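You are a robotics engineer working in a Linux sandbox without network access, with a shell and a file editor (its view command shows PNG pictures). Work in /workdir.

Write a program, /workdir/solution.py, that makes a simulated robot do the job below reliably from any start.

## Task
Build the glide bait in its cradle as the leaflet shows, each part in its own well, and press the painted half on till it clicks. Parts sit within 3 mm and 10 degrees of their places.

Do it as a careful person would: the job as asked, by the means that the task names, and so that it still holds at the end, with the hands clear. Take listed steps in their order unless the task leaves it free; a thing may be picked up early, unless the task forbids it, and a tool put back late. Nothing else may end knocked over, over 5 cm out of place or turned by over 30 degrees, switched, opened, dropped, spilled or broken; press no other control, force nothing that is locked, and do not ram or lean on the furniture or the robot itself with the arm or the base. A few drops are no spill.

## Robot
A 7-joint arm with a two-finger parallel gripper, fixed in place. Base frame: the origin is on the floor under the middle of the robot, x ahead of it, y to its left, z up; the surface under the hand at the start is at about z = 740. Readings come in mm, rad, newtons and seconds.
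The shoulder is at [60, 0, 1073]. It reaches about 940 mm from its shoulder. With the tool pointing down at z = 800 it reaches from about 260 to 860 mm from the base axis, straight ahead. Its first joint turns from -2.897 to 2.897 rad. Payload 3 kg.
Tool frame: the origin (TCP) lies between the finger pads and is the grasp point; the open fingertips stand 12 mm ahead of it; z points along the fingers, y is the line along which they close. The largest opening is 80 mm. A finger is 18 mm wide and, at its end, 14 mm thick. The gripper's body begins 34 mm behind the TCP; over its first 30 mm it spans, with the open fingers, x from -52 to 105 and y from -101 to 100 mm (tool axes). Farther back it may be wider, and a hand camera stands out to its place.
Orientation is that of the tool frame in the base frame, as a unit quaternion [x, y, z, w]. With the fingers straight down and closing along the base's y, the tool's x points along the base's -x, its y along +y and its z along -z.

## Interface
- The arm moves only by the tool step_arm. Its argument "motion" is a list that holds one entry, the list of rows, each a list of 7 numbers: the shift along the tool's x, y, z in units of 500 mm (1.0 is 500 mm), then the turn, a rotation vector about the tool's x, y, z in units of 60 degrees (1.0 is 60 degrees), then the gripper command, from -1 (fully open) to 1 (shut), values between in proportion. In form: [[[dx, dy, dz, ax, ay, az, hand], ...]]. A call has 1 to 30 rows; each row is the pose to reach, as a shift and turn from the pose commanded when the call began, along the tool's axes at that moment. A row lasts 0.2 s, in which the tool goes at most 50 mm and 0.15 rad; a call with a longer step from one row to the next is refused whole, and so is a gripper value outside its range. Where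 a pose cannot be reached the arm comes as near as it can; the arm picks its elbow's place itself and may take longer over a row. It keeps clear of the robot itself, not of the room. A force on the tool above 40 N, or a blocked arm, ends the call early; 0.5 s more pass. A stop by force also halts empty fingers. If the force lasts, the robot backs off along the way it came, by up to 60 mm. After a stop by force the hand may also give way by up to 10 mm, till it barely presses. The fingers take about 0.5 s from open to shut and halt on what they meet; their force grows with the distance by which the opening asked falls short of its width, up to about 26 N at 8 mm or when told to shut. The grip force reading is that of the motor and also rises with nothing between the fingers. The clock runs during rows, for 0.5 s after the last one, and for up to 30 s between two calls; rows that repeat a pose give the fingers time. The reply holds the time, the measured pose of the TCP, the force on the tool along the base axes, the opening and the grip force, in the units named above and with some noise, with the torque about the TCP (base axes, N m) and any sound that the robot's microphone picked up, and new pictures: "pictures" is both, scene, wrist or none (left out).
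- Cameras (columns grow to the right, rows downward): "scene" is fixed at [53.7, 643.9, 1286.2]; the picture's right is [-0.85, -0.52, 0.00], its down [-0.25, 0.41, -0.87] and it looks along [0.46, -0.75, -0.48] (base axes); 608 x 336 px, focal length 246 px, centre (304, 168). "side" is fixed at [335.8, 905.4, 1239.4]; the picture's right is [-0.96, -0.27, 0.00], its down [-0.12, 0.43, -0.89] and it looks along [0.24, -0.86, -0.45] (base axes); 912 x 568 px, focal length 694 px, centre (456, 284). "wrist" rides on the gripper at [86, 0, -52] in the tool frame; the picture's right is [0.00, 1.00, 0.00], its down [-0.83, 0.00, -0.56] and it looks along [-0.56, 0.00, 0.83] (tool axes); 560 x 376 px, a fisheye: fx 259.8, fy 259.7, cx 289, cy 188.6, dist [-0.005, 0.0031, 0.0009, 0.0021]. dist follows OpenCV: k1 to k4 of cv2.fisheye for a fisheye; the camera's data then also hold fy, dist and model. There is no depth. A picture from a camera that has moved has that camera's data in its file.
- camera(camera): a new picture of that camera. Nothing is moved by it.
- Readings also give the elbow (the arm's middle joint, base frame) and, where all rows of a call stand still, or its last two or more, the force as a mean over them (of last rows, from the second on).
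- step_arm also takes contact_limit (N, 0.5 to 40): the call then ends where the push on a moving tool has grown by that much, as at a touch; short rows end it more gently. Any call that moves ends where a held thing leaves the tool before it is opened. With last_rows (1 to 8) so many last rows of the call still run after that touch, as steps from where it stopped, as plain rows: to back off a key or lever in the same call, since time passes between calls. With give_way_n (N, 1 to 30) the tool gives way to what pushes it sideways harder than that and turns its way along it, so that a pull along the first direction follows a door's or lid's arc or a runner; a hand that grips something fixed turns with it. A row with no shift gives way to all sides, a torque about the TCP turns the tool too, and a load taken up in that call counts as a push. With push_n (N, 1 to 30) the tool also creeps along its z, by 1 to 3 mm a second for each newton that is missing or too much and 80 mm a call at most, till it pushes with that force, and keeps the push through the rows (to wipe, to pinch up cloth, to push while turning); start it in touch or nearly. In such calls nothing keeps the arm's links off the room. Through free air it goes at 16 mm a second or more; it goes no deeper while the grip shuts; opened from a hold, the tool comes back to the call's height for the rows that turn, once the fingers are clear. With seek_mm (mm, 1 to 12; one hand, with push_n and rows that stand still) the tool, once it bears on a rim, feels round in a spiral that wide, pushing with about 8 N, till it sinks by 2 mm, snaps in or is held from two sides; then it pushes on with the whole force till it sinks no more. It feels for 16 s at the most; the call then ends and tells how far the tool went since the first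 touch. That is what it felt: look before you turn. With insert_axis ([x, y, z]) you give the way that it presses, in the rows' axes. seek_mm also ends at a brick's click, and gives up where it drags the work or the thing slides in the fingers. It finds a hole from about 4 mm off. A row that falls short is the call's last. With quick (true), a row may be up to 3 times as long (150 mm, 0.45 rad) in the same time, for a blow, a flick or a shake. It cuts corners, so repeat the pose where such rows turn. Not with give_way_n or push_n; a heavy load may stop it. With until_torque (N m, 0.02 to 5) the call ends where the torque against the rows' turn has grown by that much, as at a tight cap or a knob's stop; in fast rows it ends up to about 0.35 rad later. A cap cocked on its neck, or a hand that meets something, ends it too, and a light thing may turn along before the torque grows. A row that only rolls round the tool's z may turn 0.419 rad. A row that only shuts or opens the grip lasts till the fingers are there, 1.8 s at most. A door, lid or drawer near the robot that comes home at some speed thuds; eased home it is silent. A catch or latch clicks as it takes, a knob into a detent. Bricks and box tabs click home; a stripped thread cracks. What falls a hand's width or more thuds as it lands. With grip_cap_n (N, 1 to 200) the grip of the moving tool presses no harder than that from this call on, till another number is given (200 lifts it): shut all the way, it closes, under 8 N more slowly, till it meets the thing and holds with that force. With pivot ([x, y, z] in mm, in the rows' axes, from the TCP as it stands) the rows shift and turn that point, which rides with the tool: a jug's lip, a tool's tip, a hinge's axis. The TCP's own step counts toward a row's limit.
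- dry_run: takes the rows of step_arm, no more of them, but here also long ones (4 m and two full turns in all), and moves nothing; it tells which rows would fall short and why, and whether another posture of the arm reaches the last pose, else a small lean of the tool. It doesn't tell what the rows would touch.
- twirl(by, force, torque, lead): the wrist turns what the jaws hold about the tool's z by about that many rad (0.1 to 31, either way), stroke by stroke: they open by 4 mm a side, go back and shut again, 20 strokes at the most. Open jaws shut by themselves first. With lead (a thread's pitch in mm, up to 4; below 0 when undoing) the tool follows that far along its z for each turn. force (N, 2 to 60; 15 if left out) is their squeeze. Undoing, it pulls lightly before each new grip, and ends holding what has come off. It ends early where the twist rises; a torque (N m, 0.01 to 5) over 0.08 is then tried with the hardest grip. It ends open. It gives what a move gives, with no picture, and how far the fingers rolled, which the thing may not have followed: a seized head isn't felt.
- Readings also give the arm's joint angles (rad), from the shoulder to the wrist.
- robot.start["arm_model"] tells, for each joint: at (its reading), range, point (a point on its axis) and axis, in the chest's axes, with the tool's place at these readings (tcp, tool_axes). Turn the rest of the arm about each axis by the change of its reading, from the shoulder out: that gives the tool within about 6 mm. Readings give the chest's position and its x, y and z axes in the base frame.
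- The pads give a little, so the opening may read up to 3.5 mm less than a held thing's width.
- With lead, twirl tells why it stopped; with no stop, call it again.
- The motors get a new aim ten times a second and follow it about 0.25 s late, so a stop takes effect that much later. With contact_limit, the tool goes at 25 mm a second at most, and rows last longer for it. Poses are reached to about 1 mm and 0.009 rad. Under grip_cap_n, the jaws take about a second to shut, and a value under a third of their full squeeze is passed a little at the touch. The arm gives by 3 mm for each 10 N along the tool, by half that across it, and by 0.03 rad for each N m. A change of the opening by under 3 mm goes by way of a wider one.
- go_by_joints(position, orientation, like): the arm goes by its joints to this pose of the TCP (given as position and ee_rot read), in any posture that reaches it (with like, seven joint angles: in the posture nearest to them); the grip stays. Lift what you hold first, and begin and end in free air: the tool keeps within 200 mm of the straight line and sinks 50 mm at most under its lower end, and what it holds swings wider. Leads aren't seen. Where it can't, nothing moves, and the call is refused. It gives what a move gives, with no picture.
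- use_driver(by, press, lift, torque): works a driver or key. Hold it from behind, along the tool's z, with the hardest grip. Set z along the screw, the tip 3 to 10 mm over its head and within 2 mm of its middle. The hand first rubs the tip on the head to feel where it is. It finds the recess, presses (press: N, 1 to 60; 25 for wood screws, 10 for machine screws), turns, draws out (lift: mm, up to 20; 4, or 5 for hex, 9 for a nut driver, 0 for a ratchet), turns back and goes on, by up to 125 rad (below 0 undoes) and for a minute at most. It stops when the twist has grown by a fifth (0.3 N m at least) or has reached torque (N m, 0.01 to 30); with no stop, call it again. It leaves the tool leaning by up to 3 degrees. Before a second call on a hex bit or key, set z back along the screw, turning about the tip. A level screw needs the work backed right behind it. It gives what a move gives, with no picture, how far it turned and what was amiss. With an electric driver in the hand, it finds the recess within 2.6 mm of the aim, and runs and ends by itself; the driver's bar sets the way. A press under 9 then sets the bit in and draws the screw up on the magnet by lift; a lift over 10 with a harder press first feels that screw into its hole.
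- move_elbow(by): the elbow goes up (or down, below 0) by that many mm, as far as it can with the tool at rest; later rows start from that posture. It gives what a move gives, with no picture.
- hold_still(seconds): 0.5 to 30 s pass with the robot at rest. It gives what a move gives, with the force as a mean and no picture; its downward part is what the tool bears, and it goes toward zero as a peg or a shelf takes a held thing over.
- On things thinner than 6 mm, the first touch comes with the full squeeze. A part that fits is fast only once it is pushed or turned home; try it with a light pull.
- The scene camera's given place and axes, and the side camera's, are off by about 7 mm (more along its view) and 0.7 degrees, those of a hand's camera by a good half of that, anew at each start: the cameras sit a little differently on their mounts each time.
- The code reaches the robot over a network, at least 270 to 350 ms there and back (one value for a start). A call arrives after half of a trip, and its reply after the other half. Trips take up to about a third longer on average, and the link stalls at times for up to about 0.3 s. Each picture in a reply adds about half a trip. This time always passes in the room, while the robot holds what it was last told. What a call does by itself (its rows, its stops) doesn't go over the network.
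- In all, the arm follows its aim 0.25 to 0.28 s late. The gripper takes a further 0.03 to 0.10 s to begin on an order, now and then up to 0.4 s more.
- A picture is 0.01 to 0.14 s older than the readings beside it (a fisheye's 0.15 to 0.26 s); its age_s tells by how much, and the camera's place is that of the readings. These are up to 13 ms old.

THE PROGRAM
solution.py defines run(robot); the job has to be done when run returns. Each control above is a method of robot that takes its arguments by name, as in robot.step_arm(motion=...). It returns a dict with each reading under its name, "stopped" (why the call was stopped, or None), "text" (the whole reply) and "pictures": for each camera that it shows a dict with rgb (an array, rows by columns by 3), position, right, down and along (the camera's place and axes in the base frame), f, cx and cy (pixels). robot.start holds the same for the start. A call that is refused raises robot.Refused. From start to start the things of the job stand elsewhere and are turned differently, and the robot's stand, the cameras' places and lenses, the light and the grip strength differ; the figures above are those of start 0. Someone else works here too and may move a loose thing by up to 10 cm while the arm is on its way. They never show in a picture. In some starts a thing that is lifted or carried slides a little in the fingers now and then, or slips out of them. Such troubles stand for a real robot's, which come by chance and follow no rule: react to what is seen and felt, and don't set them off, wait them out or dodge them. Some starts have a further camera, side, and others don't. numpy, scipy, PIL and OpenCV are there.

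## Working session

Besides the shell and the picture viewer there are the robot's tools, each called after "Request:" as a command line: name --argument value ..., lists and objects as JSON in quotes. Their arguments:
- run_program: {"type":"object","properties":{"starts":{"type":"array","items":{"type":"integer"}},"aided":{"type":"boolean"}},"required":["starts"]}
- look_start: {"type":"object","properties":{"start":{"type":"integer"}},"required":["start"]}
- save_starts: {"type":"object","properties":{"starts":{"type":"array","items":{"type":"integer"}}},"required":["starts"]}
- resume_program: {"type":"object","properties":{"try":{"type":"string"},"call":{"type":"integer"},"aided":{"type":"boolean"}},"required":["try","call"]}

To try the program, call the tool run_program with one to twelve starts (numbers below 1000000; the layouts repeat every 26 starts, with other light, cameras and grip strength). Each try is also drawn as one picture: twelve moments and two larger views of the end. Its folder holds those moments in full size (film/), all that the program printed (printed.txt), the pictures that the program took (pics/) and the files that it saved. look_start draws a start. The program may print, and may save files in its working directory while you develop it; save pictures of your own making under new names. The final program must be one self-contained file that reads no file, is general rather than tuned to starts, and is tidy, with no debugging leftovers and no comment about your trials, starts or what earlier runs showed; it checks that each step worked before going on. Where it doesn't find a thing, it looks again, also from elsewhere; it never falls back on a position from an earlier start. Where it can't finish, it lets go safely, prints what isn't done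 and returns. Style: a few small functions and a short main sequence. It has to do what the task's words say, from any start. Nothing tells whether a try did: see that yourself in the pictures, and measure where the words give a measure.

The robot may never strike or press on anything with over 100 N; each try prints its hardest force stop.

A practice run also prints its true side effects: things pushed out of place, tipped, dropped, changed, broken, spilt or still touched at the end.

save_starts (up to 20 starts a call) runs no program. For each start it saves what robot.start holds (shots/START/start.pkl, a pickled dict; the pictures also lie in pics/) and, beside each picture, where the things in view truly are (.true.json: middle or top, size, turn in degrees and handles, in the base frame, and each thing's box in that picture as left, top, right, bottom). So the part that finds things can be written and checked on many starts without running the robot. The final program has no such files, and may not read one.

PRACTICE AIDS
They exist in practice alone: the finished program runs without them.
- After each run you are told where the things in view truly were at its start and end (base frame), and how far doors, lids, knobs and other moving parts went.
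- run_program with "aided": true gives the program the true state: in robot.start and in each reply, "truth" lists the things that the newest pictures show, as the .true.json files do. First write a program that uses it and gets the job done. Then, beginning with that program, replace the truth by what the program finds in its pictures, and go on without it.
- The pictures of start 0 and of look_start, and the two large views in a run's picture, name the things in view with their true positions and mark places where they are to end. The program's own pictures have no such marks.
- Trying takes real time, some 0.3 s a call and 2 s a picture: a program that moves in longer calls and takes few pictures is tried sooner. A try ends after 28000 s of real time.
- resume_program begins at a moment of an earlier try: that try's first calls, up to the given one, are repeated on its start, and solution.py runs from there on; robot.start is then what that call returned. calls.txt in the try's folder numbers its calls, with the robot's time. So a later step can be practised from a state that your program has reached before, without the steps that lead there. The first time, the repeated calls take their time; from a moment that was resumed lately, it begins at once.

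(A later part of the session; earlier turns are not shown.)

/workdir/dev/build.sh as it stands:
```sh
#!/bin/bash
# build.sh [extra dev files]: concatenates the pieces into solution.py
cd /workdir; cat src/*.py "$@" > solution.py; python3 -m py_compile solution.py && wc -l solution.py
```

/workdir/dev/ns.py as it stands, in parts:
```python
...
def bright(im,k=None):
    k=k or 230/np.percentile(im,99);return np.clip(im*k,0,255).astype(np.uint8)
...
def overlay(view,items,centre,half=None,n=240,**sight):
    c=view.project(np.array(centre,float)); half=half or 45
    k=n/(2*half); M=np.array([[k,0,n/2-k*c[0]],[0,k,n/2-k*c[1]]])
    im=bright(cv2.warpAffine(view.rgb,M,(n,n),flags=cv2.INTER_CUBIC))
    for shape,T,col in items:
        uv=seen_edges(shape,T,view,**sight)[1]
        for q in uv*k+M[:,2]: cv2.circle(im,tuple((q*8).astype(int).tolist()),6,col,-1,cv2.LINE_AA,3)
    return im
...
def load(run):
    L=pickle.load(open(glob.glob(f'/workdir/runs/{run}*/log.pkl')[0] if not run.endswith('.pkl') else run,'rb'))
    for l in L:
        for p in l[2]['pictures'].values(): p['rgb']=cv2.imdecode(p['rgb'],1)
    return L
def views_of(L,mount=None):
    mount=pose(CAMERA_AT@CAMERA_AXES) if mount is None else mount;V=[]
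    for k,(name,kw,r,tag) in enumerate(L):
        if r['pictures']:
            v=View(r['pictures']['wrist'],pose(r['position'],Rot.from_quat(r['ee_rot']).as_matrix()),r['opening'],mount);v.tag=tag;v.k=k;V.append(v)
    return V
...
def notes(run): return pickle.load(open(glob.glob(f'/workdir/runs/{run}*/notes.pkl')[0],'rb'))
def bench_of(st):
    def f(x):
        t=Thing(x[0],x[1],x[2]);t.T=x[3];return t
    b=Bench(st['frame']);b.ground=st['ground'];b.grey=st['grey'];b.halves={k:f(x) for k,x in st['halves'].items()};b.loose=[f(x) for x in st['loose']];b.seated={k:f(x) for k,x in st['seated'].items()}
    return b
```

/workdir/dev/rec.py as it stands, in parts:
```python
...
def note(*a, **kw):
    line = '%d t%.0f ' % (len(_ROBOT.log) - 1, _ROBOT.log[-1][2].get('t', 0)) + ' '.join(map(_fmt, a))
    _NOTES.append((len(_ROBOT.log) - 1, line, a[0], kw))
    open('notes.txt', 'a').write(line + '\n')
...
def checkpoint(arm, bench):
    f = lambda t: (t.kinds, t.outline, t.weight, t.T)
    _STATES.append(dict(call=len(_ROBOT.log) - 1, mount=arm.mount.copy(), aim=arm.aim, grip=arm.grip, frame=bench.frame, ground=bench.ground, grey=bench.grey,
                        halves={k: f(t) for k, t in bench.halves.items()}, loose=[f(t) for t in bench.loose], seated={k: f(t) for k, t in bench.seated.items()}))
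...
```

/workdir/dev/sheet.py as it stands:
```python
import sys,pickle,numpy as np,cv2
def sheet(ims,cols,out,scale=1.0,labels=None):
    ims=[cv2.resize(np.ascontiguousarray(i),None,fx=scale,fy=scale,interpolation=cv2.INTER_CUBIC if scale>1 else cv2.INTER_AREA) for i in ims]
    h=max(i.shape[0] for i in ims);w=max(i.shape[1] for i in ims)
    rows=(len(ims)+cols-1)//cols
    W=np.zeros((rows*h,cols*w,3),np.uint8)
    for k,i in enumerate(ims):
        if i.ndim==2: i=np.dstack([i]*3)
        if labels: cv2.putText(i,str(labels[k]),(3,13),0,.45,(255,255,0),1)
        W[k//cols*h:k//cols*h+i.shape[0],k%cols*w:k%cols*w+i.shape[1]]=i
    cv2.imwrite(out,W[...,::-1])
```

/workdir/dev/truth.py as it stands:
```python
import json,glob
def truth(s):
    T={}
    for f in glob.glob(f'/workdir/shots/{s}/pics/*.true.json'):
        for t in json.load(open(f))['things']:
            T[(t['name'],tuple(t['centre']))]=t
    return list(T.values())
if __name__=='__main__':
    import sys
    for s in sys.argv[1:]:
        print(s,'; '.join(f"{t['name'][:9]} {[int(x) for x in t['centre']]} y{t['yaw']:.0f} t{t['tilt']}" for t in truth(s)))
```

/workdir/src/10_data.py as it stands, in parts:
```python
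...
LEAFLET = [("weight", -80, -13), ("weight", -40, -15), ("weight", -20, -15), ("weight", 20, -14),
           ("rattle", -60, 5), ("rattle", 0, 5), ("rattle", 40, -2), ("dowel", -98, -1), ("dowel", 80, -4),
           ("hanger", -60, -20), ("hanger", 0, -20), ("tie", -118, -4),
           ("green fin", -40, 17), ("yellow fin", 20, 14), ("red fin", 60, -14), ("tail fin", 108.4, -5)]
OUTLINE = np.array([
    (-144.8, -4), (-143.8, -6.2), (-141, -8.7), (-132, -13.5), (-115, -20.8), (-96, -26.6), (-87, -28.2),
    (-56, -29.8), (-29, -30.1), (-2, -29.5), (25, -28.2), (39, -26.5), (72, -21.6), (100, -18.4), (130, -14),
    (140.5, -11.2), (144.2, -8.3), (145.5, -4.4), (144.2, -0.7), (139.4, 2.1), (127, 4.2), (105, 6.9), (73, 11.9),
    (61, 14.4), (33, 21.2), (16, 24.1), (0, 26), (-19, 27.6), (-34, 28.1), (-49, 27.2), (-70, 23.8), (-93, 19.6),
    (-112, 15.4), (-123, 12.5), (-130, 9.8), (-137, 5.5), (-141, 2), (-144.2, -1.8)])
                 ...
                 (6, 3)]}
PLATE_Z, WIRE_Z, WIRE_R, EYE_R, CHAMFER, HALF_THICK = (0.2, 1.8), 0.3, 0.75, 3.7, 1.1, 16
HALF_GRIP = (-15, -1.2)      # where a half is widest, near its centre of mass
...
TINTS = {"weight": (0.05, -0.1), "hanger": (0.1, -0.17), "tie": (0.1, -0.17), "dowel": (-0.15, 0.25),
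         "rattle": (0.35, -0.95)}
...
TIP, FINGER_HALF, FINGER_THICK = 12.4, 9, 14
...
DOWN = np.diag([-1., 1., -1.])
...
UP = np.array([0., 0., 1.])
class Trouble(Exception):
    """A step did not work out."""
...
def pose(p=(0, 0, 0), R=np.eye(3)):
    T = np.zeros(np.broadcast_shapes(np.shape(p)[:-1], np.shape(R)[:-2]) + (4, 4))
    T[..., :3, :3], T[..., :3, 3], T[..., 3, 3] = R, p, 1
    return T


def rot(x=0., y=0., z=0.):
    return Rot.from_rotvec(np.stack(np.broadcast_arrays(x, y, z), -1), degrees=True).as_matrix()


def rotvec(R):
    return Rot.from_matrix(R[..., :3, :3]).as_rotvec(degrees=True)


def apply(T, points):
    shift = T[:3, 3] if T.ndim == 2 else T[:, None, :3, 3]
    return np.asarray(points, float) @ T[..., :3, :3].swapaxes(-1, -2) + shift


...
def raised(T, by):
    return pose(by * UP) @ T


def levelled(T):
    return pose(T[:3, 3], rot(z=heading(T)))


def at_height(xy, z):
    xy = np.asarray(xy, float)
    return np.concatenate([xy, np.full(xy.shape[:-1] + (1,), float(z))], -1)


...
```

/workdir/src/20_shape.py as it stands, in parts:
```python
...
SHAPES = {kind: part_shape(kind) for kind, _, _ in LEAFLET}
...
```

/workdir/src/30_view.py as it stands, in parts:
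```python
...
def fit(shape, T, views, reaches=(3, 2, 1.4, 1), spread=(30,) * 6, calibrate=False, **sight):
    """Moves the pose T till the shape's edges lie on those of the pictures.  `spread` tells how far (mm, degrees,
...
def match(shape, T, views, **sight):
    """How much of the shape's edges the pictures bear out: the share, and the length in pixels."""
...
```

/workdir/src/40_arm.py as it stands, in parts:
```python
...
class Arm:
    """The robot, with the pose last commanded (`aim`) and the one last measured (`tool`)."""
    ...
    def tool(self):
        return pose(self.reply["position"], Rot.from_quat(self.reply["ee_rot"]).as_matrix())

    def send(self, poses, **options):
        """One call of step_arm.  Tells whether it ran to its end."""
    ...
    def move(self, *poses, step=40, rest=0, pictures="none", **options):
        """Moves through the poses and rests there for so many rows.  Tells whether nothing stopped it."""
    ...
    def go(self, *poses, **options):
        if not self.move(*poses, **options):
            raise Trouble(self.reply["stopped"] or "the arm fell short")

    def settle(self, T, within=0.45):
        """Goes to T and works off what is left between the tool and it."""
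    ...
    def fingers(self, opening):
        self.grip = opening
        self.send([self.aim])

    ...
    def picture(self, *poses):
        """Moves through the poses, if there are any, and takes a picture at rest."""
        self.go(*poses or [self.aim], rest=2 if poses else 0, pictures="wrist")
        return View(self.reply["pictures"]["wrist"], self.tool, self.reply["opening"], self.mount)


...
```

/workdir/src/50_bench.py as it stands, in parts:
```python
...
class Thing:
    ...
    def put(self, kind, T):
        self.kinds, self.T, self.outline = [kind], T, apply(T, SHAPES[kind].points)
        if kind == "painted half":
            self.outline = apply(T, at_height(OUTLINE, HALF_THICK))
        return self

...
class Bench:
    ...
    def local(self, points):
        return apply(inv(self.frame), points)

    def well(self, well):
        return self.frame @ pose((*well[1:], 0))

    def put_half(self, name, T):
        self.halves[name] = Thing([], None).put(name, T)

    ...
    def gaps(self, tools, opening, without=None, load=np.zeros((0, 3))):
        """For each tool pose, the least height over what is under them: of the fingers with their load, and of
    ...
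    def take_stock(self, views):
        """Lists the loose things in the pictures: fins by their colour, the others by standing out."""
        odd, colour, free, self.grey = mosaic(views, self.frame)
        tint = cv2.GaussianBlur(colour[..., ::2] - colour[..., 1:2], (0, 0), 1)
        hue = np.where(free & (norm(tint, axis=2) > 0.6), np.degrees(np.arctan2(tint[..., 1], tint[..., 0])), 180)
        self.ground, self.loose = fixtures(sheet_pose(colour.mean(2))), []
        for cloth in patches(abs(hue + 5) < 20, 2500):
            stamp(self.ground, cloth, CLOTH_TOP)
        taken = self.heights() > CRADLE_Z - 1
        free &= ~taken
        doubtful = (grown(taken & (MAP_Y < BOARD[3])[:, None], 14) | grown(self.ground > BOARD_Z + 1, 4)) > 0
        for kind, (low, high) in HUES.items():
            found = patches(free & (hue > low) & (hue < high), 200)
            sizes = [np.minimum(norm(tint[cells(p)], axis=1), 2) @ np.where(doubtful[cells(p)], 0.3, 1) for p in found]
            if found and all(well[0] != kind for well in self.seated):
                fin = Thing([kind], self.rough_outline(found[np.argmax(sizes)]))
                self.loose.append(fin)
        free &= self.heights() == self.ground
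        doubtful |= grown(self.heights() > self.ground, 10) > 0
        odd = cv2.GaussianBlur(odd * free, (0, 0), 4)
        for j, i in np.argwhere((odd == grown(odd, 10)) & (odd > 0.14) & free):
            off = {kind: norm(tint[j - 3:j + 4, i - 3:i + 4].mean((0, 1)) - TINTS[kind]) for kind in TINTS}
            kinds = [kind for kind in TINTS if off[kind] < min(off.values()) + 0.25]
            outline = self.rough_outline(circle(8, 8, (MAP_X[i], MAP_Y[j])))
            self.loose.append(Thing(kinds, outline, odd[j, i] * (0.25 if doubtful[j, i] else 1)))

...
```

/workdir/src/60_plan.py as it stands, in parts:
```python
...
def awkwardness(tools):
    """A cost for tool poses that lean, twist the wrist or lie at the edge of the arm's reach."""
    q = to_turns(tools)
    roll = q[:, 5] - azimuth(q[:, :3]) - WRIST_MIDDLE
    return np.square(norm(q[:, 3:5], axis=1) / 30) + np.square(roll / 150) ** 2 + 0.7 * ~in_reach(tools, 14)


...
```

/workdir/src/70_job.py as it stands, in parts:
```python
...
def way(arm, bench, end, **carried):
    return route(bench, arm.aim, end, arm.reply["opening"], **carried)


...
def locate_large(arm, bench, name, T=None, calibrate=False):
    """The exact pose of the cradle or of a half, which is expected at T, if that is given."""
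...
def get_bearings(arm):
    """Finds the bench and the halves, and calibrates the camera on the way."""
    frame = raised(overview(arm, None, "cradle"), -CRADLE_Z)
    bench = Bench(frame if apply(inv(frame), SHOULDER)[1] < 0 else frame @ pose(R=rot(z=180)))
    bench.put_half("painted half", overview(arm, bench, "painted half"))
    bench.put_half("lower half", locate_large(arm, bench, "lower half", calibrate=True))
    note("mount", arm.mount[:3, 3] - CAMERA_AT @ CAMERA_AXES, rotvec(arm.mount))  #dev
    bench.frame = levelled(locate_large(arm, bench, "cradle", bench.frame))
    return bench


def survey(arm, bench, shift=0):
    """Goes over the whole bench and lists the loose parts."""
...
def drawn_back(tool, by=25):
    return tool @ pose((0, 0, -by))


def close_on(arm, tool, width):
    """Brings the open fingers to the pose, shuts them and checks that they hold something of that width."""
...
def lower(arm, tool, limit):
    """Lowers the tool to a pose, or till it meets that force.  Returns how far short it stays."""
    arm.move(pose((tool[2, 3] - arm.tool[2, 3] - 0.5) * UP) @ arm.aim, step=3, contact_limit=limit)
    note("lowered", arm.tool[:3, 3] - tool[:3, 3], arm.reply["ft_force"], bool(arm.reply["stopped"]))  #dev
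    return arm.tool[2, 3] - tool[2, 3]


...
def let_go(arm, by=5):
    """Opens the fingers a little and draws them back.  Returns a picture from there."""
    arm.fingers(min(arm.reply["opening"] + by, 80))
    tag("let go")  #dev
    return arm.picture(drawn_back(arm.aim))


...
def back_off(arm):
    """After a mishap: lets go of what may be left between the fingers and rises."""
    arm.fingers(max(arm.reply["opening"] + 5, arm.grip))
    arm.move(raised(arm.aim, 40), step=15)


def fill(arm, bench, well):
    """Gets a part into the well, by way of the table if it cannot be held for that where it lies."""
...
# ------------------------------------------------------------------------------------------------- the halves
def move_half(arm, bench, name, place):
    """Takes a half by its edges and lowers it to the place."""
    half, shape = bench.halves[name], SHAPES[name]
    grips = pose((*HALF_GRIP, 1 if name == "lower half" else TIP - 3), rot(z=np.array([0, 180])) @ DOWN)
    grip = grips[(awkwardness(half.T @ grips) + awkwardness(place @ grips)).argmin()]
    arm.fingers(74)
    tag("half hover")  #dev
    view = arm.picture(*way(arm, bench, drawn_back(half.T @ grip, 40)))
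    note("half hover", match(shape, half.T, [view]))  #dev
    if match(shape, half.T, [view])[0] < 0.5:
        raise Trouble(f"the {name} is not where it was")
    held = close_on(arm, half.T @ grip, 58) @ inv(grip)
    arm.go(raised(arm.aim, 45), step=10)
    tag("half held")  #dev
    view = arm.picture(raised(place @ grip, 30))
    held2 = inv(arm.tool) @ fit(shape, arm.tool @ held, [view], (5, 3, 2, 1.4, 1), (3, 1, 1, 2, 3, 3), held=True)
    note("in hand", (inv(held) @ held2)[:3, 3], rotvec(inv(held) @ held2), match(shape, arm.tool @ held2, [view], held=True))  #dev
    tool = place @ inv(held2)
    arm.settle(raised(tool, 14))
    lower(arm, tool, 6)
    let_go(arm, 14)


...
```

Request:
run_program --starts '[3]'

```text
start 3: the program ran to its end; ended at 264 s after 106 calls; force stops 0; side effects: none; picture: runs/012_start3/film.png
truly, at the start (base frame, mm): lower bait half middle [661.0, 99.0, 765.0], turned -90.0 degrees; grey lead weight middle [608.0, -188.0, 758.0], turned 126.0 degrees; grey lead weight middle [734.0, -97.0, 758.0], turned 109.0 degrees; grey lead weight middle [562.0, -307.0, 749.0], turned 116.0 degrees; grey lead weight middle [637.0, -151.0, 758.0], turned -178.0 degrees; brass rattle middle [803.0, 133.0, 749.0], turned 156.0 degrees; brass rattle middle [669.0, -191.0, 758.0], turned -160.0 degrees; brass rattle middle [601.0, -261.0, 758.0], turned -93.0 degrees; blue dowel middle [558.0, -82.0, 758.0], turned -40.0 degrees; blue dowel middle [778.0, -117.0, 758.0], turned -49.0 degrees; short hook hanger middle [569.0, -230.0, 754.0], turned -170.0 degrees; short hook hanger middle [574.0, -370.0, 749.0], turned -60.0 degrees; long line tie middle [780.0, -289.0, 750.0], turned 104.0 degrees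; green back fin middle [676.0, 483.0, 748.0], turned -85.0 degrees; yellow back fin middle [567.0, 440.0, 754.0], turned 161.0 degrees; red belly fin middle [557.0, 306.0, 754.0], turned 174.0 degrees
truly, at the end (base frame, mm): lower bait half middle [559.0, 99.0, 771.0], turned -90.0 degrees; grey lead weight middle [608.0, -188.0, 758.0], turned 126.0 degrees; grey lead weight middle [547.0, 179.0, 780.0], turned 88.0 degrees; grey lead weight middle [562.0, -307.0, 749.0], turned 116.0 degrees; grey lead weight middle [545.0, 139.0, 780.0], turned -121.0 degrees; brass rattle middle [803.0, 133.0, 749.0], turned 156.0 degrees; brass rattle middle [669.0, -191.0, 758.0], turned -160.0 degrees; brass rattle middle [601.0, -261.0, 758.0], turned -93.0 degrees; blue dowel middle [558.0, -82.0, 758.0], turned -40.0 degrees; blue dowel middle [778.0, -117.0, 758.0], turned -49.0 degrees; short hook hanger middle [569.0, -230.0, 754.0], turned -170.0 degrees; short hook hanger middle [574.0, -370.0, 749.0], turned -60.0 degrees; long line tie middle [780.0, -289.0, 750.0], turned 104.0 degrees; green back fin middle [676.0, 483.0, 748.0], turned -85.0 degrees; yellow back fin middle [567.0, 440.0, 754.0], turned 161.0 degrees; red belly fin middle [557.0, 306.0, 754.0], turned 174.0 degrees
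solution.py:796: RuntimeWarning: Mean of empty slice.
  off = {kind: norm(tint[j - 3:j + 4, i - 3:i + 4].mean((0, 1)) - TINTS[kind]) for kind in TINTS}
  ret = um.true_divide(
calls 106 pictures 57 cpu 42 wall 305 sim 263.4
```

```bash
cd /workdir && cat runs/012_start3/notes.txt
```

```text
1 t2 spot cradle [559.8 105.5 763. ] -90.00 0.61
2 t7 spot painted half [762.5 108.5 763. ] -93.00 0.64
3 t11 spot lower half [659.9 101.3 773. ] -90.00 0.65
11 t41 located lower half [661.9  99.3 773.1] [ -0.   -0.  -90.1] (0.99 0.24)
11 t41 mount [-0.7 -3.7 -7.6] [-0.58 -0.11 -0.48]
15 t58 located cradle [559.4  99.  777.8] [ -0.6   1.  -90.1] (0.97 0.56)
17 t62 half hover (0.95 1202.66)
19 t66 approach False [-0.1  -0.18  0.23] (0.60 0.70 0.50)
20 t68 closed 56.50 58 (0.20 -0.30 0.10)
22 t72 in hand [0.16 0.04 0.88] [-0.39  0.16 -0.14] (0.96 1706.40)
26 t78 lowered [ 0.6 -0.3  6.9] (-0.80 0.50 -0.80) True
31 t91 located lower half [559.2 104.9 780.3] [  1.3   0.8 -89.4] (0.99 0.28)
31 t91 lower half off [-5.9 -0.2  2.5] [0.3 1.3 0.7]
33 t96 half hover (0.98 1185.64)
36 t101 approach False [0.1 0.5 1.1] (0.10 0.40 0.00)
37 t103 closed 56.70 58 (0.80 0.00 0.20)
39 t106 in hand [ 0.43 -0.12  0.76] [-0.34  0.22 -0.53] (0.97 1714.26)
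42 t111 lowered [0.4 0.1 1.5] (0.00 0.10 1.70) False
47 t125 located lower half [559.7  99.5 778.7] [  0.1   0.1 -90. ] (0.99 0.30)
47 t125 lower half off [-0.54  0.32  0.86] [0.02 0.15 0.11]
67 t175 stock ((red -202 2 1.00) (tai -265 -16 1.00) (yel -340 13 1.00) (gre -383 114 1.00) (wei 407 0 0.58) (wei 181 1 0.44) (wei 339 12 0.40) (wei 463 17 0.43) (rat 362 42 0.67) (wei 289 50 0.63) (wei 252 80 0.65) (rat 291 111 0.65) (wei -437 161 0.24) (wei 197 177 0.66) (wei 380 218 0.26) (wei 217 222 0.44) (rat -32 243 0.64))
69 t191 see (weight hanger tie) weight [196.2 174.  -20.6] up [0.01 0.   1.  ] 0.86 514.15 [ 0.1 -0. ]
69 t191 plan (weight -80 -13) insert 0.53 12 20.00 lean 0.00 0.00 grip [ 0.   0.  14.4]
71 t201 hover [ 0.11 -0.08 -0.25] (0.86 180.07)
77 t209 approach False [-1.3  0.   0.9] (-0.60 0.70 0.40)
78 t210 closed 10.80 12 (0.10 0.10 -0.30)
80 t216 carried 10.80
80 t216 face [0.29 0.14 0.08] -0.06 (0.97 1501.88)
86 t224 lowered [-0.5 -0.1  1.2] (-0.10 -0.80 0.50) True
88 t227 seat [-0.08 -0.2   0.75] [ 0.29 -0.34  0.05] (0.70 175.77)
90 t232 see (weight hanger tie) weight [250.6  77.1 -21.2] up [0.01 0.   1.  ] 0.82 516.72 [ 0.1 -0.1]
90 t232 plan (weight -40 -15) insert 0.52 12 20.00 lean 0.00 0.00 grip [ 0.   0.  14.4]
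92 t241 hover [ 0.06 -0.19  0.31] (0.87 180.52)
96 t246 approach False [ 0.97 -0.12 -0.32] (0.30 0.00 0.50)
97 t248 closed 10.70 12 (0.40 0.00 0.30)
99 t253 carried 10.70
99 t253 face [ 0.69 -0.19  0.06] -0.01 (0.98 1364.23)
102 t258 lowered [ 0.2 -0.3  1.5] (-0.90 -0.10 2.40) False
104 t260 seat [0.1 0.3 1.3] [-0.01  0.54 -0.05] (0.68 183.08)
```

```bash
cd /workdir && cat > /tmp/a.py <<'E'
exec(open('/workdir/dev/ns.py').read())
L=load('012_start3');V=views_of(L)
for k in range(20,44):
    n,kw,r,tag=L[k];print(k,r['t'],np.round(r['position'],1),r['ft_force'],r['wrist_torque'],r['opening'],(r['stopped'] or '')[:30],r.get('sound'),[x for x in r if x not in L[0][2]])
sheet([bright(v.rgb) for v in V if v.k in (22,28,29,39,44,45)],2,'/tmp/o.png',1.1)
E
python3 /tmp/a.py
```

```text
20 67.8 [660.4 114.2 773.4] [0.2, -0.3, 0.1] [-0.01, 0.0, -0.05] 56.5  None ['mean force', "joints allow a turn about the tool's z of"]
21 69.8 [660.6 113.6 818.6] [-0.5, 0.0, -1.6] [-0.01, 0.03, 0.01] 56.5  None ["joints allow a turn about the tool's z of"]
22 71.7 [558.6 114.7 807.8] [-1.0, -0.5, -1.6] [0.01, 0.0, 0.0] 56.5  None ['mean force', "joints allow a turn about the tool's z of"]
23 73.3 [558.5 114.2 790.9] [0.7, 0.6, -0.8] [0.0, -0.02, 0.02] 56.2  None ["joints allow a turn about the tool's z of"]
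24 74.5 [557.5 114.4 793.1] [0.9, 0.0, -1.2] [-0.02, -0.04, 0.0] 56.2  None ["joints allow a turn about the tool's z of"]
25 75.5 [558.3 114.  791.5] [0.3, 0.4, -1.7] [0.0, 0.01, -0.04] 56.2  None ["joints allow a turn about the tool's z of"]
26 77.5 [558.8 113.8 785. ] [-0.8, 0.5, -0.8] [-0.1, 0.03, -0.1] 56.2 stopped in row 5: the force on None ["joints allow a turn about the tool's z of", 'stopped in row 5']
27 78.8 [558.8 113.7 785.1] [0.1, 0.1, 0.2] [0.01, 0.0, 0.02] 70.1  None ['mean force', "joints allow a turn about the tool's z of"]
28 80.3 [558.9 112.9 809.9] [0.1, -0.7, -0.5] [0.01, 0.01, 0.01] 70.1  None ['mean force', "joints allow a turn about the tool's z of"]
29 84.7 [623.2 -35.  844.7] [-0.1, 0.5, -0.5] [-0.01, -0.01, -0.02] 70.1  None ['mean force', "joints allow a turn about the tool's z of"]
30 88.5 [515.8 220.5 867.3] [-0.6, 0.4, 0.0] [0.02, 0.03, 0.01] 70.1  None ['mean force', "joints allow a turn about the tool's z of"]
31 91.4 [504.3   8.2 873.8] [-0.6, -0.6, 0.4] [-0.01, 0.0, 0.02] 70.1  None ['mean force', "joints allow a turn about the tool's z of"]
32 94.2 [504.4   8.4 873.8] [-0.2, 0.5, 0.4] [0.01, 0.02, 0.01] 74.1  None ['mean force', "joints allow a turn about the tool's z of"]
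33 96.5 [556.4 118.9 821. ] [0.3, 0.3, 0.2] [0.01, 0.03, 0.02] 74.1  None ['mean force', "joints allow a turn about the tool's z of"]
34 98.3 [556.9 120.2 791.3] [-0.1, 0.2, -0.3] [0.01, 0.01, 0.03] 74.1  None ["joints allow a turn about the tool's z of"]
35 99.4 [557.5 119.7 791.1] [0.4, 0.3, 0.0] [-0.02, 0.0, -0.01] 74.1  None ["joints allow a turn about the tool's z of"]
36 100.9 [558.4 120.  782.7] [0.1, 0.4, 0.0] [-0.01, -0.01, 0.02] 74.1  None ["joints allow a turn about the tool's z of"]
37 102.7 [558.2 120.  782.5] [0.8, 0.0, 0.2] [0.08, -0.02, -0.01] 56.7  None ['mean force', "joints allow a turn about the tool's z of"]
38 104.6 [557.2 119.6 826.4] [-0.2, 0.0, -1.5] [0.03, -0.03, -0.02] 56.7  None ["joints allow a turn about the tool's z of"]
39 106.0 [556.6 113.6 807.8] [0.3, -0.1, -0.1] [0.03, 0.0, -0.02] 56.7  None ['mean force', "joints allow a turn about the tool's z of"]
40 107.7 [556.8 115.  792.9] [0.0, 0.7, -1.0] [0.0, -0.03, 0.02] 56.7  None ["joints allow a turn about the tool's z of"]
41 108.8 [558.2 114.6 792.2] [-0.3, 1.0, -1.0] [0.0, 0.02, 0.02] 56.7  None ["joints allow a turn about the tool's z of"]
42 110.8 [558.6 114.7 780.5] [0.0, 0.1, 1.7] [0.06, 0.03, -0.06] 56.7  None ["joints allow a turn about the tool's z of"]
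43 112.2 [558.5 114.7 780.4] [0.2, -0.2, 1.1] [-0.01, -0.01, 0.01] 70.5  None ['mean force', "joints allow a turn about the tool's z of"]
```

View /tmp/o.png

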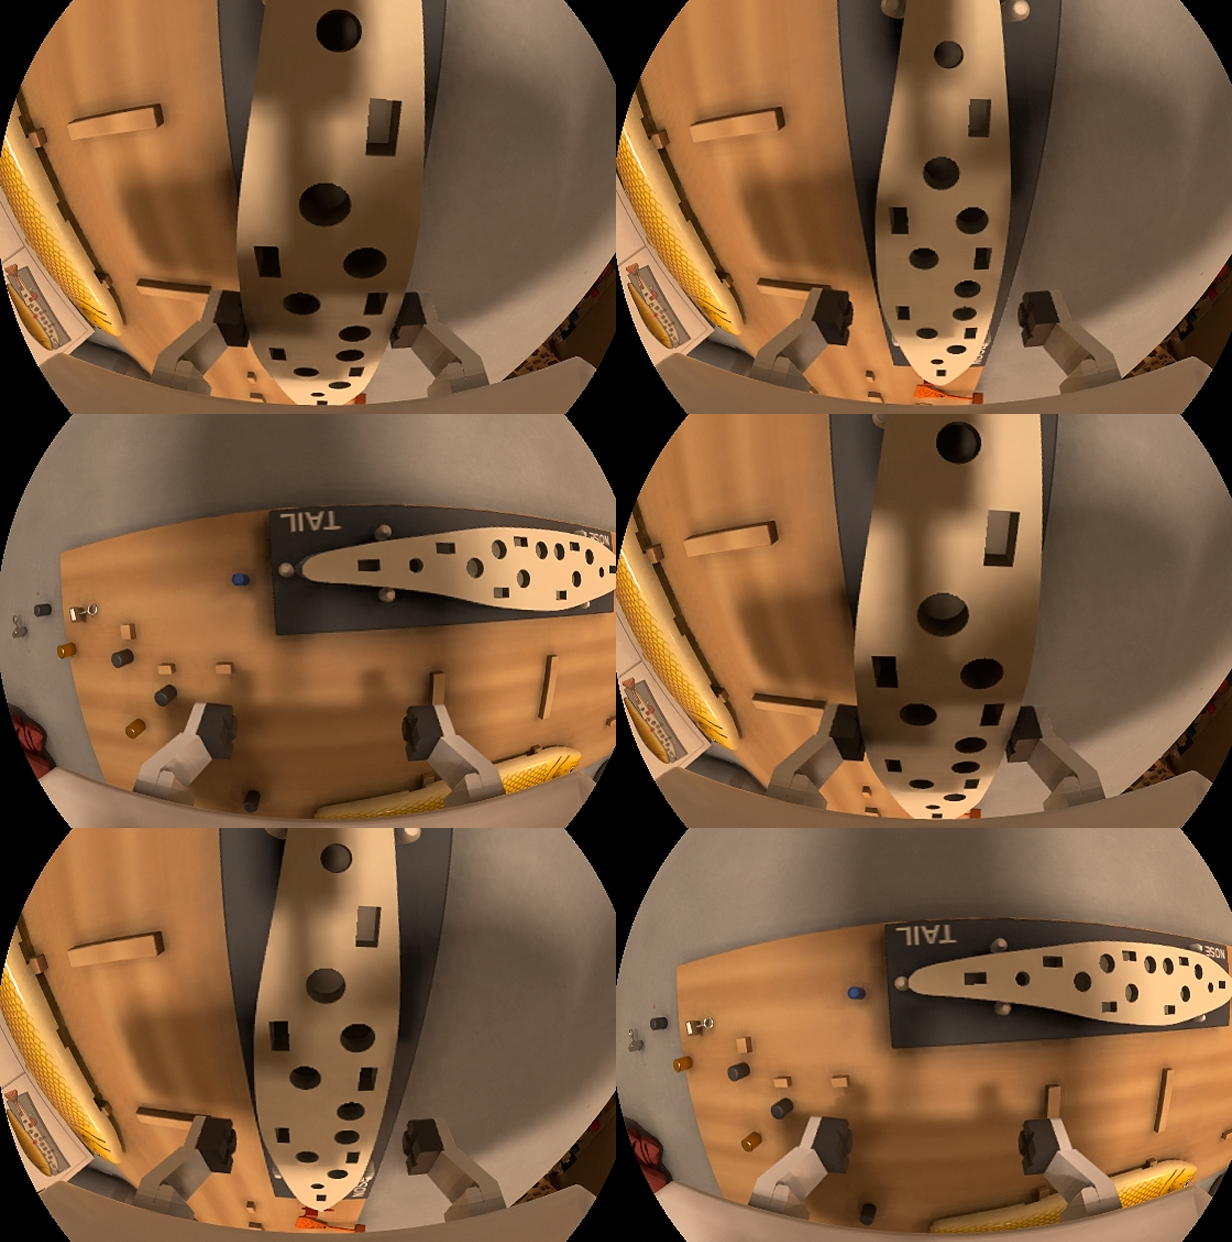

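```bash
cd /workdir && cat > /tmp/a.py <<'E'
exec(open('/workdir/dev/ns.py').read())
L=load('012_start3');N,S=notes('012_start3');V={v.k:v for v in views_of(L,S[0]['mount'])}
ims=[]
for k,line,t,kw in N:
    if t in('hover','carried'):
        v=V[k];ims+=[overlay(v,[],kw['T'][:3,3],45,400),overlay(v,[(SHAPES[kw['kind']],kw['T'],(0,255,0))],kw['T'][:3,3],45,400,held=True)]
ims=ims[:4]+[overlay(V[88],[],(bench_of(S[0]).well(LEAFLET[0]))[:3,3],45,400),overlay(V[80],[],V[80].tool[:3,3],150,400)]
sheet(ims,3,'/tmp/o.png')
E
python3 /tmp/a.py
```

```text
(no output)
```

View /tmp/o.png

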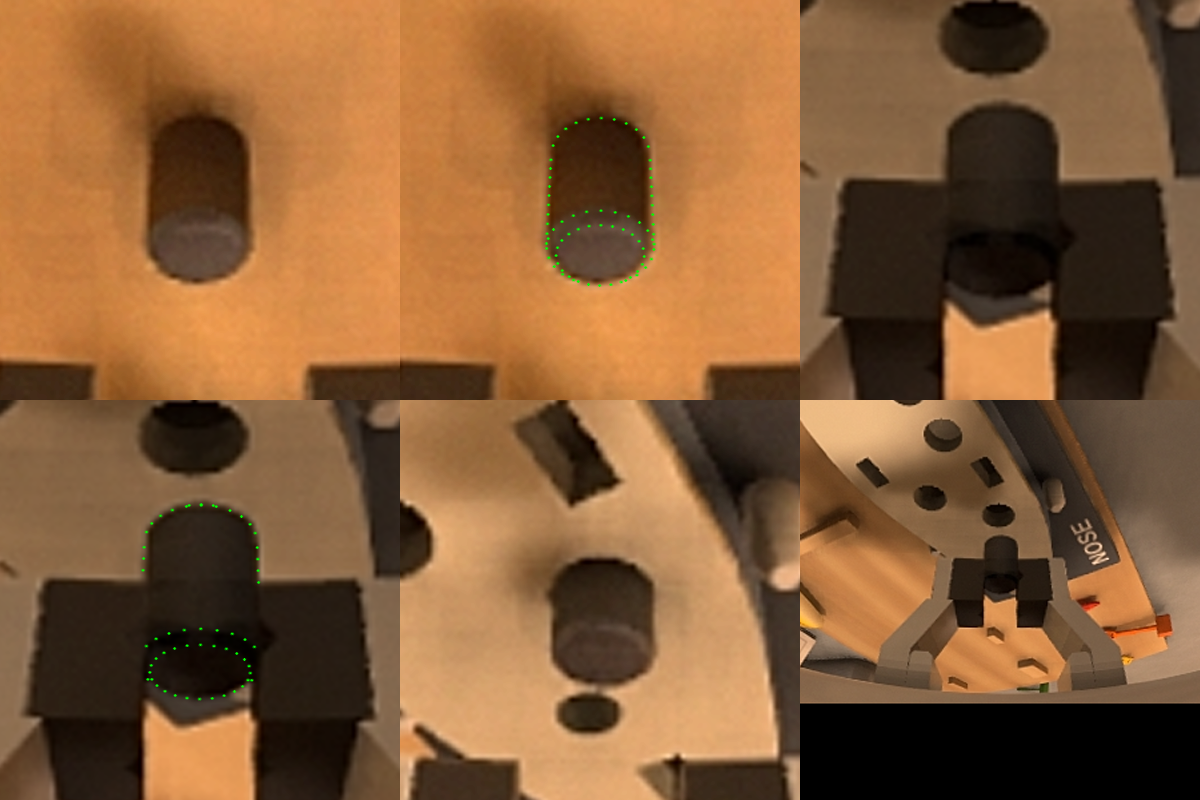

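```bash
cd /workdir && python3 - <<'E'
def sub(f,a,b):
    s=open(f).read(); assert s.count(a)==1,(f,a,s.count(a)); open(f,'w').write(s.replace(a,b))
sub('src/50_bench.py','''norm(tint[j - 3:j + 4, i - 3:i + 4].mean((0, 1)) - TINTS[kind])''','''norm(tint[j, i] - TINTS[kind])''')
sub('src/50_bench.py','''        odd = cv2.GaussianBlur(odd * free, (0, 0), 4)
''','''        odd, tint = cv2.GaussianBlur(odd * free, (0, 0), 4), cv2.GaussianBlur(tint, (0, 0), 1.7)
''')
sub('src/50_bench.py','pose((*well[1:], 0))','pose((*well[1:], SEAT_Z))')
sub('src/10_data.py','PLATE_Z, WIRE_Z, WIRE_R, EYE_R, CHAMFER, HALF_THICK = (0.2, 1.8), 0.3, 0.75, 3.7, 1.1, 16','PLATE_Z, WIRE_Z, WIRE_R, EYE_R, CHAMFER, SEAT_Z, HALF_THICK = (0.2, 1.8), 0.3, 0.75, 3.7, 1.1, 0.6, 16')
s=open('src/70_job.py').read()
s=s[:s.index('def move_half(')]+'''def half_grip(bench, name, place):
    """The tool's pose in the frame of a half: low on the lower half, the tips just under the painted half's rim."""
    grips = pose((*HALF_GRIP, 1 if name == "lower half" else TIP - 3), rot(z=np.array([0, 180])) @ DOWN)
    return grips[(awkwardness(bench.halves[name].T @ grips) + awkwardness(place @ grips)).argmin()]


def move_half(arm, bench, name, place):
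    """Takes a half by its edges and lowers it to the place, going by how it is seen to sit in the fingers."""
    half, shape, grip = bench.halves[name], SHAPES[name], half_grip(bench, name, place)
    arm.fingers(74)
    tag("half hover")  #dev
    view = arm.picture(*way(arm, bench, drawn_back(half.T @ grip, 40)))
    note("half hover", match(shape, half.T, [view]))  #dev
    if match(shape, half.T, [view])[0] < 0.5:
        raise Trouble("it is not where it was")
    held = close_on(arm, half.T @ grip, 58) @ inv(grip)
    arm.go(pose((place[2, 3] - half.T[2, 3] + 35) * UP) @ arm.aim, raised(place @ grip, 35), step=20)
    for _ in range(3):
        tag("half held")  #dev
        view = arm.picture(raised(place @ inv(held), 18))
        T = fit(shape, arm.tool @ held, [view], (14, 10, 7, 5, 3, 2, 1.4, 1), (8, 1, 2, 2, 4, 3), held=True)
        note("in hand", (inv(arm.tool @ held) @ T)[:3, 3], rotvec(inv(arm.tool @ held) @ T), match(shape, T, [view], held=True), arm.reply["opening"], T=T, kind=name)  #dev
        held = inv(arm.tool) @ T
        arm.settle(raised(place @ inv(held), 12))
        if lower(arm, place @ inv(held), 6) < 3:
            break
    let_go(arm, 14)


def seat_lower_half(arm, bench):
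    for _ in range(4):
        try:
            move_half(arm, bench, "lower half", bench.frame)
        except Trouble as trouble:
            print(f"lower half: {trouble}")
            back_off(arm)
        T = locate_large(arm, bench, "lower half", bench.frame)
        bench.put_half("lower half", T)
        off = inv(bench.frame) @ T
        note("lower half off", off[:3, 3], rotvec(off))  #dev
        if norm(apply(off, at_height(OUTLINE, 0)) - at_height(OUTLINE, 0), axis=1).max() < 3:
            bench.frame = levelled(T)
            return
    raise Trouble("the lower half is not in the cradle")


def draw_forward(arm, bench):
    """Draws the painted half away from the leaflet if the hand has no room there.  Tells whether it did."""
    half, pulls = bench.halves["painted half"], np.arange(0, 24, 2)
    shifts = pose(-pulls[:, None] * bench.frame[:3, 1])
    hand = list(bench.gaps(shifts @ half.T @ half_grip(bench, "painted half", bench.frame), 74))[1]
    note("pull", hand)  #dev
    if hand[0] > 0:
        return False
    shift = shifts[np.argmax(np.append(hand[:-1] > 0, True))] @ shifts[2]
    hook = drawn_back(half.T @ pose((HALF_GRIP[0], 39, 0), rot(z=-3) @ rot(x=12) @ rot(z=90) @ DOWN), TIP)
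    arm.fingers(60)
    arm.go(*way(arm, bench, raised(hook, 25)))
    if lower(arm, hook, 3) < 3:
        arm.move(shift @ arm.aim, step=4, contact_limit=8)
    arm.go(shifts[2] @ inv(shifts[4]) @ arm.aim, raised(shifts[2] @ inv(shifts[4]) @ arm.aim, 30))
    half.put("painted half", shift @ half.T)
    return True


def press(arm, bench, point, force):
    """Presses with the shut fingertips on a point of the bench frame.  Returns the height at which they end."""
    tools = bench.frame @ pose(np.add(point, TIP * UP), rot(z=np.arange(0, 360, 90)) @ DOWN)
    tool = tools[awkwardness(tools).argmin()]
    arm.fingers(0)
    arm.go(*way(arm, bench, raised(tool, 16)))
    lower(arm, raised(tool, -2), 4)
    arm.send([arm.aim] * 15, push_n=force, contact_limit=40)
    note("pressed", bench.local(arm.tool[:3, 3]) - (0, 0, TIP), arm.reply["ft_force"], arm.reply["text"].splitlines()[-3:])  #dev
    arm.go(raised(arm.aim, 20))


def close_bait(arm, bench):
    half = bench.halves["painted half"]
    half.put("painted half", locate_large(arm, bench, "painted half", half.T))
    if draw_forward(arm, bench):
        half.put("painted half", locate_large(arm, bench, "painted half", half.T))
    move_half(arm, bench, "painted half", raised(bench.frame, 6))
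    half.put("painted half", locate_large(arm, bench, "painted half", bench.frame))
    note("lid", (inv(bench.frame) @ half.T)[:3, 3], rotvec(inv(bench.frame) @ half.T))  #dev
    for x in (-15, -90, 70):
        press(arm, bench, (x, -2, HALF_THICK if x == -15 else 11), 30)
    half.put("painted half", locate_large(arm, bench, "painted half", bench.frame))
    note("lid", (inv(bench.frame) @ half.T)[:3, 3], rotvec(inv(bench.frame) @ half.T))  #dev


def run(robot):
    arm = Arm(robot)
    try:
        bench = get_bearings(arm)
        seat_lower_half(arm, bench)
        survey(arm, bench)
        for well in LEAFLET:
            checkpoint(arm, bench)  #dev
            fill(arm, bench, well)
        checkpoint(arm, bench)  #dev
        close_bait(arm, bench)
    except Trouble as trouble:
        print("Not done:", trouble)
    back_off(arm)
'''
s=s.replace(', push_n=force, contact_limit=40)',', push_n=force)')
s=s.replace('''    bench.frame = levelled(locate_large(arm, bench, "cradle", bench.frame))
''','''    bench.frame = levelled(locate_large(arm, bench, "cradle", bench.frame))
''')
open('src/70_job.py','w').write(s)
E
dev/build.sh dev/rec.py
```

```text
1398 solution.py
```

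Request:
run_program --starts '[3,9,7,15]'

```text
start 3: the program ran to its end; ended at 2874 s after 278 calls; force stops 0; side effects: none; picture: runs/013_start3/film.png
truly, at the start (base frame, mm): lower bait half middle [661.0, 99.0, 765.0], turned -90.0 degrees; grey lead weight middle [608.0, -188.0, 758.0], turned 126.0 degrees; grey lead weight middle [734.0, -97.0, 758.0], turned 109.0 degrees; grey lead weight middle [562.0, -307.0, 749.0], turned 116.0 degrees; grey lead weight middle [637.0, -151.0, 758.0], turned -178.0 degrees; brass rattle middle [803.0, 133.0, 749.0], turned 156.0 degrees; brass rattle middle [669.0, -191.0, 758.0], turned -160.0 degrees; brass rattle middle [601.0, -261.0, 758.0], turned -93.0 degrees; blue dowel middle [558.0, -82.0, 758.0], turned -40.0 degrees; blue dowel middle [778.0, -117.0, 758.0], turned -49.0 degrees; short hook hanger middle [569.0, -230.0, 754.0], turned -170.0 degrees; short hook hanger middle [574.0, -370.0, 749.0], turned -60.0 degrees; long line tie middle [780.0, -289.0, 750.0], turned 104.0 degrees; green back fin middle [676.0, 483.0, 748.0], turned -85.0 degrees; yellow back fin middle [567.0, 440.0, 754.0], turned 161.0 degrees; red belly fin middle [557.0, 306.0, 754.0], turned 174.0 degrees
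truly, at the end (base frame, mm): lower bait half middle [559.0, 99.0, 771.0], turned -90.0 degrees; grey lead weight middle [629.0, -248.0, 758.0], turned 132.0 degrees; grey lead weight middle [547.0, 179.0, 780.0], turned 80.0 degrees; grey lead weight middle [545.0, 120.0, 780.0], turned 148.0 degrees; grey lead weight middle [545.0, 139.0, 780.0], turned -118.0 degrees; brass rattle middle [803.0, 133.0, 749.0], turned 156.0 degrees; brass rattle middle [669.0, -191.0, 758.0], turned -160.0 degrees; brass rattle middle [601.0, -261.0, 758.0], turned -93.0 degrees; blue dowel middle [558.0, -82.0, 758.0], turned -40.0 degrees; blue dowel middle [778.0, -117.0, 758.0], turned -49.0 degrees; short hook hanger middle [569.0, -230.0, 754.0], turned -170.0 degrees; short hook hanger middle [574.0, -370.0, 749.0], turned -60.0 degrees; long line tie middle [780.0, -289.0, 750.0], turned 104.0 degrees; green back fin middle [676.0, 483.0, 748.0], turned -85.0 degrees; yellow back fin middle [567.0, 440.0, 754.0], turned 161.0 degrees; red belly fin middle [557.0, 306.0, 754.0], turned 174.0 degrees
weight: the part is not where it was
weight: the part is not where it was
Not done: there is no room for a look
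calls 278 pictures 200 cpu 5496 wall 8207 sim 2874.0

start 9: the program ran to its end; ended at 3034 s after 543 calls; force stops 0; side effects: none; picture: runs/013_start9/film.png
truly, at the start (base frame, mm): lower bait half middle [468.0, 537.0, 765.0], turned -45.0 degrees; grey lead weight middle [762.0, 255.0, 749.0], turned -111.0 degrees; grey lead weight middle [750.0, 321.0, 758.0], turned 45.0 degrees; grey lead weight middle [759.0, 189.0, 749.0], turned -27.0 degrees; grey lead weight middle [660.0, 155.0, 749.0], turned 98.0 degrees; brass rattle middle [661.0, 456.0, 758.0], turned -142.0 degrees; brass rattle middle [670.0, 494.0, 758.0], turned 179.0 degrees; brass rattle middle [742.0, 421.0, 758.0], turned 131.0 degrees; blue dowel middle [779.0, 285.0, 749.0], turned -162.0 degrees; blue dowel middle [647.0, 377.0, 758.0], turned 106.0 degrees; short hook hanger middle [631.0, 319.0, 754.0], turned -137.0 degrees; short hook hanger middle [705.0, 378.0, 754.0], turned 140.0 degrees; long line tie middle [601.0, 173.0, 749.0], turned 113.0 degrees; green back fin middle [331.0, 744.0, 754.0], turned -179.0 degrees; yellow back fin middle [221.0, 640.0, 754.0], turned -59.0 degrees; red belly fin middle [186.0, 711.0, 754.0], turned -168.0 degrees
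truly, at the end (base frame, mm): lower bait half middle [394.0, 464.0, 771.0], turned -45.0 degrees; grey lead weight middle [370.0, 469.0, 780.0], turned -40.0 degrees; grey lead weight middle [399.0, 441.0, 780.0], turned -3.0 degrees; grey lead weight middle [356.0, 484.0, 780.0], turned 34.0 degrees; grey lead weight middle [329.0, 513.0, 780.0], turned 148.0 degrees; brass rattle middle [399.0, 469.0, 780.0], turned -94.0 degrees; brass rattle middle [422.0, 436.0, 780.0], turned -109.0 degrees; brass rattle middle [356.0, 512.0, 780.0], turned -123.0 degrees; blue dowel middle [325.0, 535.0, 780.0], turned -66.0 degrees; blue dowel middle [449.0, 406.0, 780.0], turned 149.0 degrees; short hook hanger middle [374.0, 445.0, 780.0], turned -45.0 degrees; short hook hanger middle [332.0, 488.0, 780.0], turned -45.0 degrees; long line tie middle [298.0, 558.0, 780.0], turned -46.0 degrees; green back fin middle [395.0, 512.0, 779.0], turned -45.0 degrees; yellow back fin middle [438.0, 461.0, 778.0], turned -46.0 degrees; red belly fin middle [423.0, 398.0, 779.0], turned -45.0 degrees
weight: the part is not where it was
Not done: the painted half could not be located
calls 543 pictures 270 cpu 4215 wall 7074 sim 3033.9

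start 7: the program ran to its end; ended at 835 s after 343 calls; force stops 0; side effects: none; picture: runs/013_start7/film.png
truly, at the start (base frame, mm): lower bait half middle [661.0, 99.0, 765.0], turned -90.0 degrees; grey lead weight middle [699.0, -210.0, 758.0], turned 122.0 degrees; grey lead weight middle [534.0, -245.0, 758.0], turned 150.0 degrees; grey lead weight middle [624.0, -336.0, 749.0], turned 166.0 degrees; grey lead weight middle [716.0, -132.0, 758.0], turned 134.0 degrees; brass rattle middle [639.0, -392.0, 749.0], turned 178.0 degrees; brass rattle middle [535.0, -197.0, 758.0], turned -39.0 degrees; brass rattle middle [737.0, -328.0, 749.0], turned 132.0 degrees; blue dowel middle [523.0, -79.0, 758.0], turned -75.0 degrees; blue dowel middle [716.0, -171.0, 758.0], turned -63.0 degrees; short hook hanger middle [617.0, -150.0, 758.0], turned -70.0 degrees; short hook hanger middle [524.0, -140.0, 754.0], turned -63.0 degrees; long line tie middle [647.0, -206.0, 758.0], turned -88.0 degrees; green back fin middle [617.0, 395.0, 758.0], turned -115.0 degrees; yellow back fin middle [792.0, 295.0, 749.0], turned -89.0 degrees; red belly fin middle [543.0, 347.0, 754.0], turned -103.0 degrees
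truly, at the end (base frame, mm): lower bait half middle [558.0, 100.0, 771.0], turned -90.0 degrees; grey lead weight middle [547.0, 180.0, 780.0], turned 164.0 degrees; grey lead weight middle [545.0, 140.0, 780.0], turned -160.0 degrees; grey lead weight middle [545.0, 80.0, 780.0], turned -121.0 degrees; grey lead weight middle [545.0, 120.0, 780.0], turned 164.0 degrees; brass rattle middle [564.0, 160.0, 780.0], turned -94.0 degrees; brass rattle middle [557.0, 60.0, 780.0], turned 14.0 degrees; brass rattle middle [564.0, 100.0, 780.0], turned 176.0 degrees; blue dowel middle [554.0, 20.0, 780.0], turned -60.0 degrees; blue dowel middle [559.0, 198.0, 780.0], turned -16.0 degrees; short hook hanger middle [617.0, -150.0, 758.0], turned -70.0 degrees; short hook hanger middle [529.0, 100.0, 780.0], turned -90.0 degrees; long line tie middle [556.0, 234.0, 780.0], turned -90.0 degrees; green back fin middle [524.0, 168.0, 779.0], turned 88.0 degrees; yellow back fin middle [792.0, 295.0, 749.0], turned -88.0 degrees; red belly fin middle [544.0, 347.0, 754.0], turned -103.0 degrees
Not done: no green fin is to be found
calls 343 pictures 152 cpu 136 wall 1213 sim 834.8

start 15: the program ran to its end; ended at 1025 s after 428 calls; force stops 0; side effects: none; picture: runs/013_start15/film.png
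truly, at the start (base frame, mm): lower bait half middle [661.0, 199.0, 765.0], turned -90.0 degrees; grey lead weight middle [623.0, -231.0, 749.0], turned -154.0 degrees; grey lead weight middle [642.0, -77.0, 758.0], turned -41.0 degrees; grey lead weight middle [727.0, -131.0, 758.0], turned 145.0 degrees; grey lead weight middle [786.0, -143.0, 758.0], turned 103.0 degrees; brass rattle middle [614.0, -149.0, 758.0], turned 144.0 degrees; brass rattle middle [607.0, -111.0, 758.0], turned 114.0 degrees; brass rattle middle [628.0, -185.0, 749.0], turned -7.0 degrees; blue dowel middle [662.0, 22.0, 758.0], turned -110.0 degrees; blue dowel middle [578.0, -10.0, 758.0], turned -39.0 degrees; short hook hanger middle [525.0, -92.0, 754.0], turned 65.0 degrees; short hook hanger middle [630.0, -304.0, 749.0], turned 157.0 degrees; long line tie middle [767.0, 2.0, 758.0], turned 73.0 degrees; green back fin middle [521.0, 425.0, 754.0], turned 163.0 degrees; yellow back fin middle [589.0, 412.0, 754.0], turned -83.0 degrees; red belly fin middle [768.0, 381.0, 754.0], turned -101.0 degrees
truly, at the end (base frame, mm): lower bait half middle [558.0, 200.0, 771.0], turned -90.0 degrees; grey lead weight middle [545.0, 180.0, 780.0], turned -56.0 degrees; grey lead weight middle [545.0, 280.0, 780.0], turned 13.0 degrees; grey lead weight middle [543.0, 240.0, 780.0], turned -163.0 degrees; grey lead weight middle [544.0, 220.0, 780.0], turned 171.0 degrees; brass rattle middle [557.0, 160.0, 780.0], turned -163.0 degrees; brass rattle middle [563.0, 201.0, 780.0], turned 132.0 degrees; brass rattle middle [563.0, 261.0, 780.0], turned -14.0 degrees; blue dowel middle [557.0, 299.0, 780.0], turned -81.0 degrees; blue dowel middle [555.0, 120.0, 780.0], turned -27.0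 degrees; short hook hanger middle [529.0, 260.0, 780.0], turned -90.0 degrees; short hook hanger middle [529.0, 200.0, 780.0], turned -90.0 degrees; long line tie middle [554.0, 334.0, 780.0], turned -90.0 degrees; green back fin middle [592.0, 233.0, 779.0], turned -90.0 degrees; yellow back fin middle [587.0, 168.0, 779.0], turned -90.0 degrees; red belly fin middle [532.0, 133.0, 779.0], turned -90.0 degrees
Not done: the painted half could not be located
calls 428 pictures 149 cpu 284 wall 1592 sim 1024.6
```

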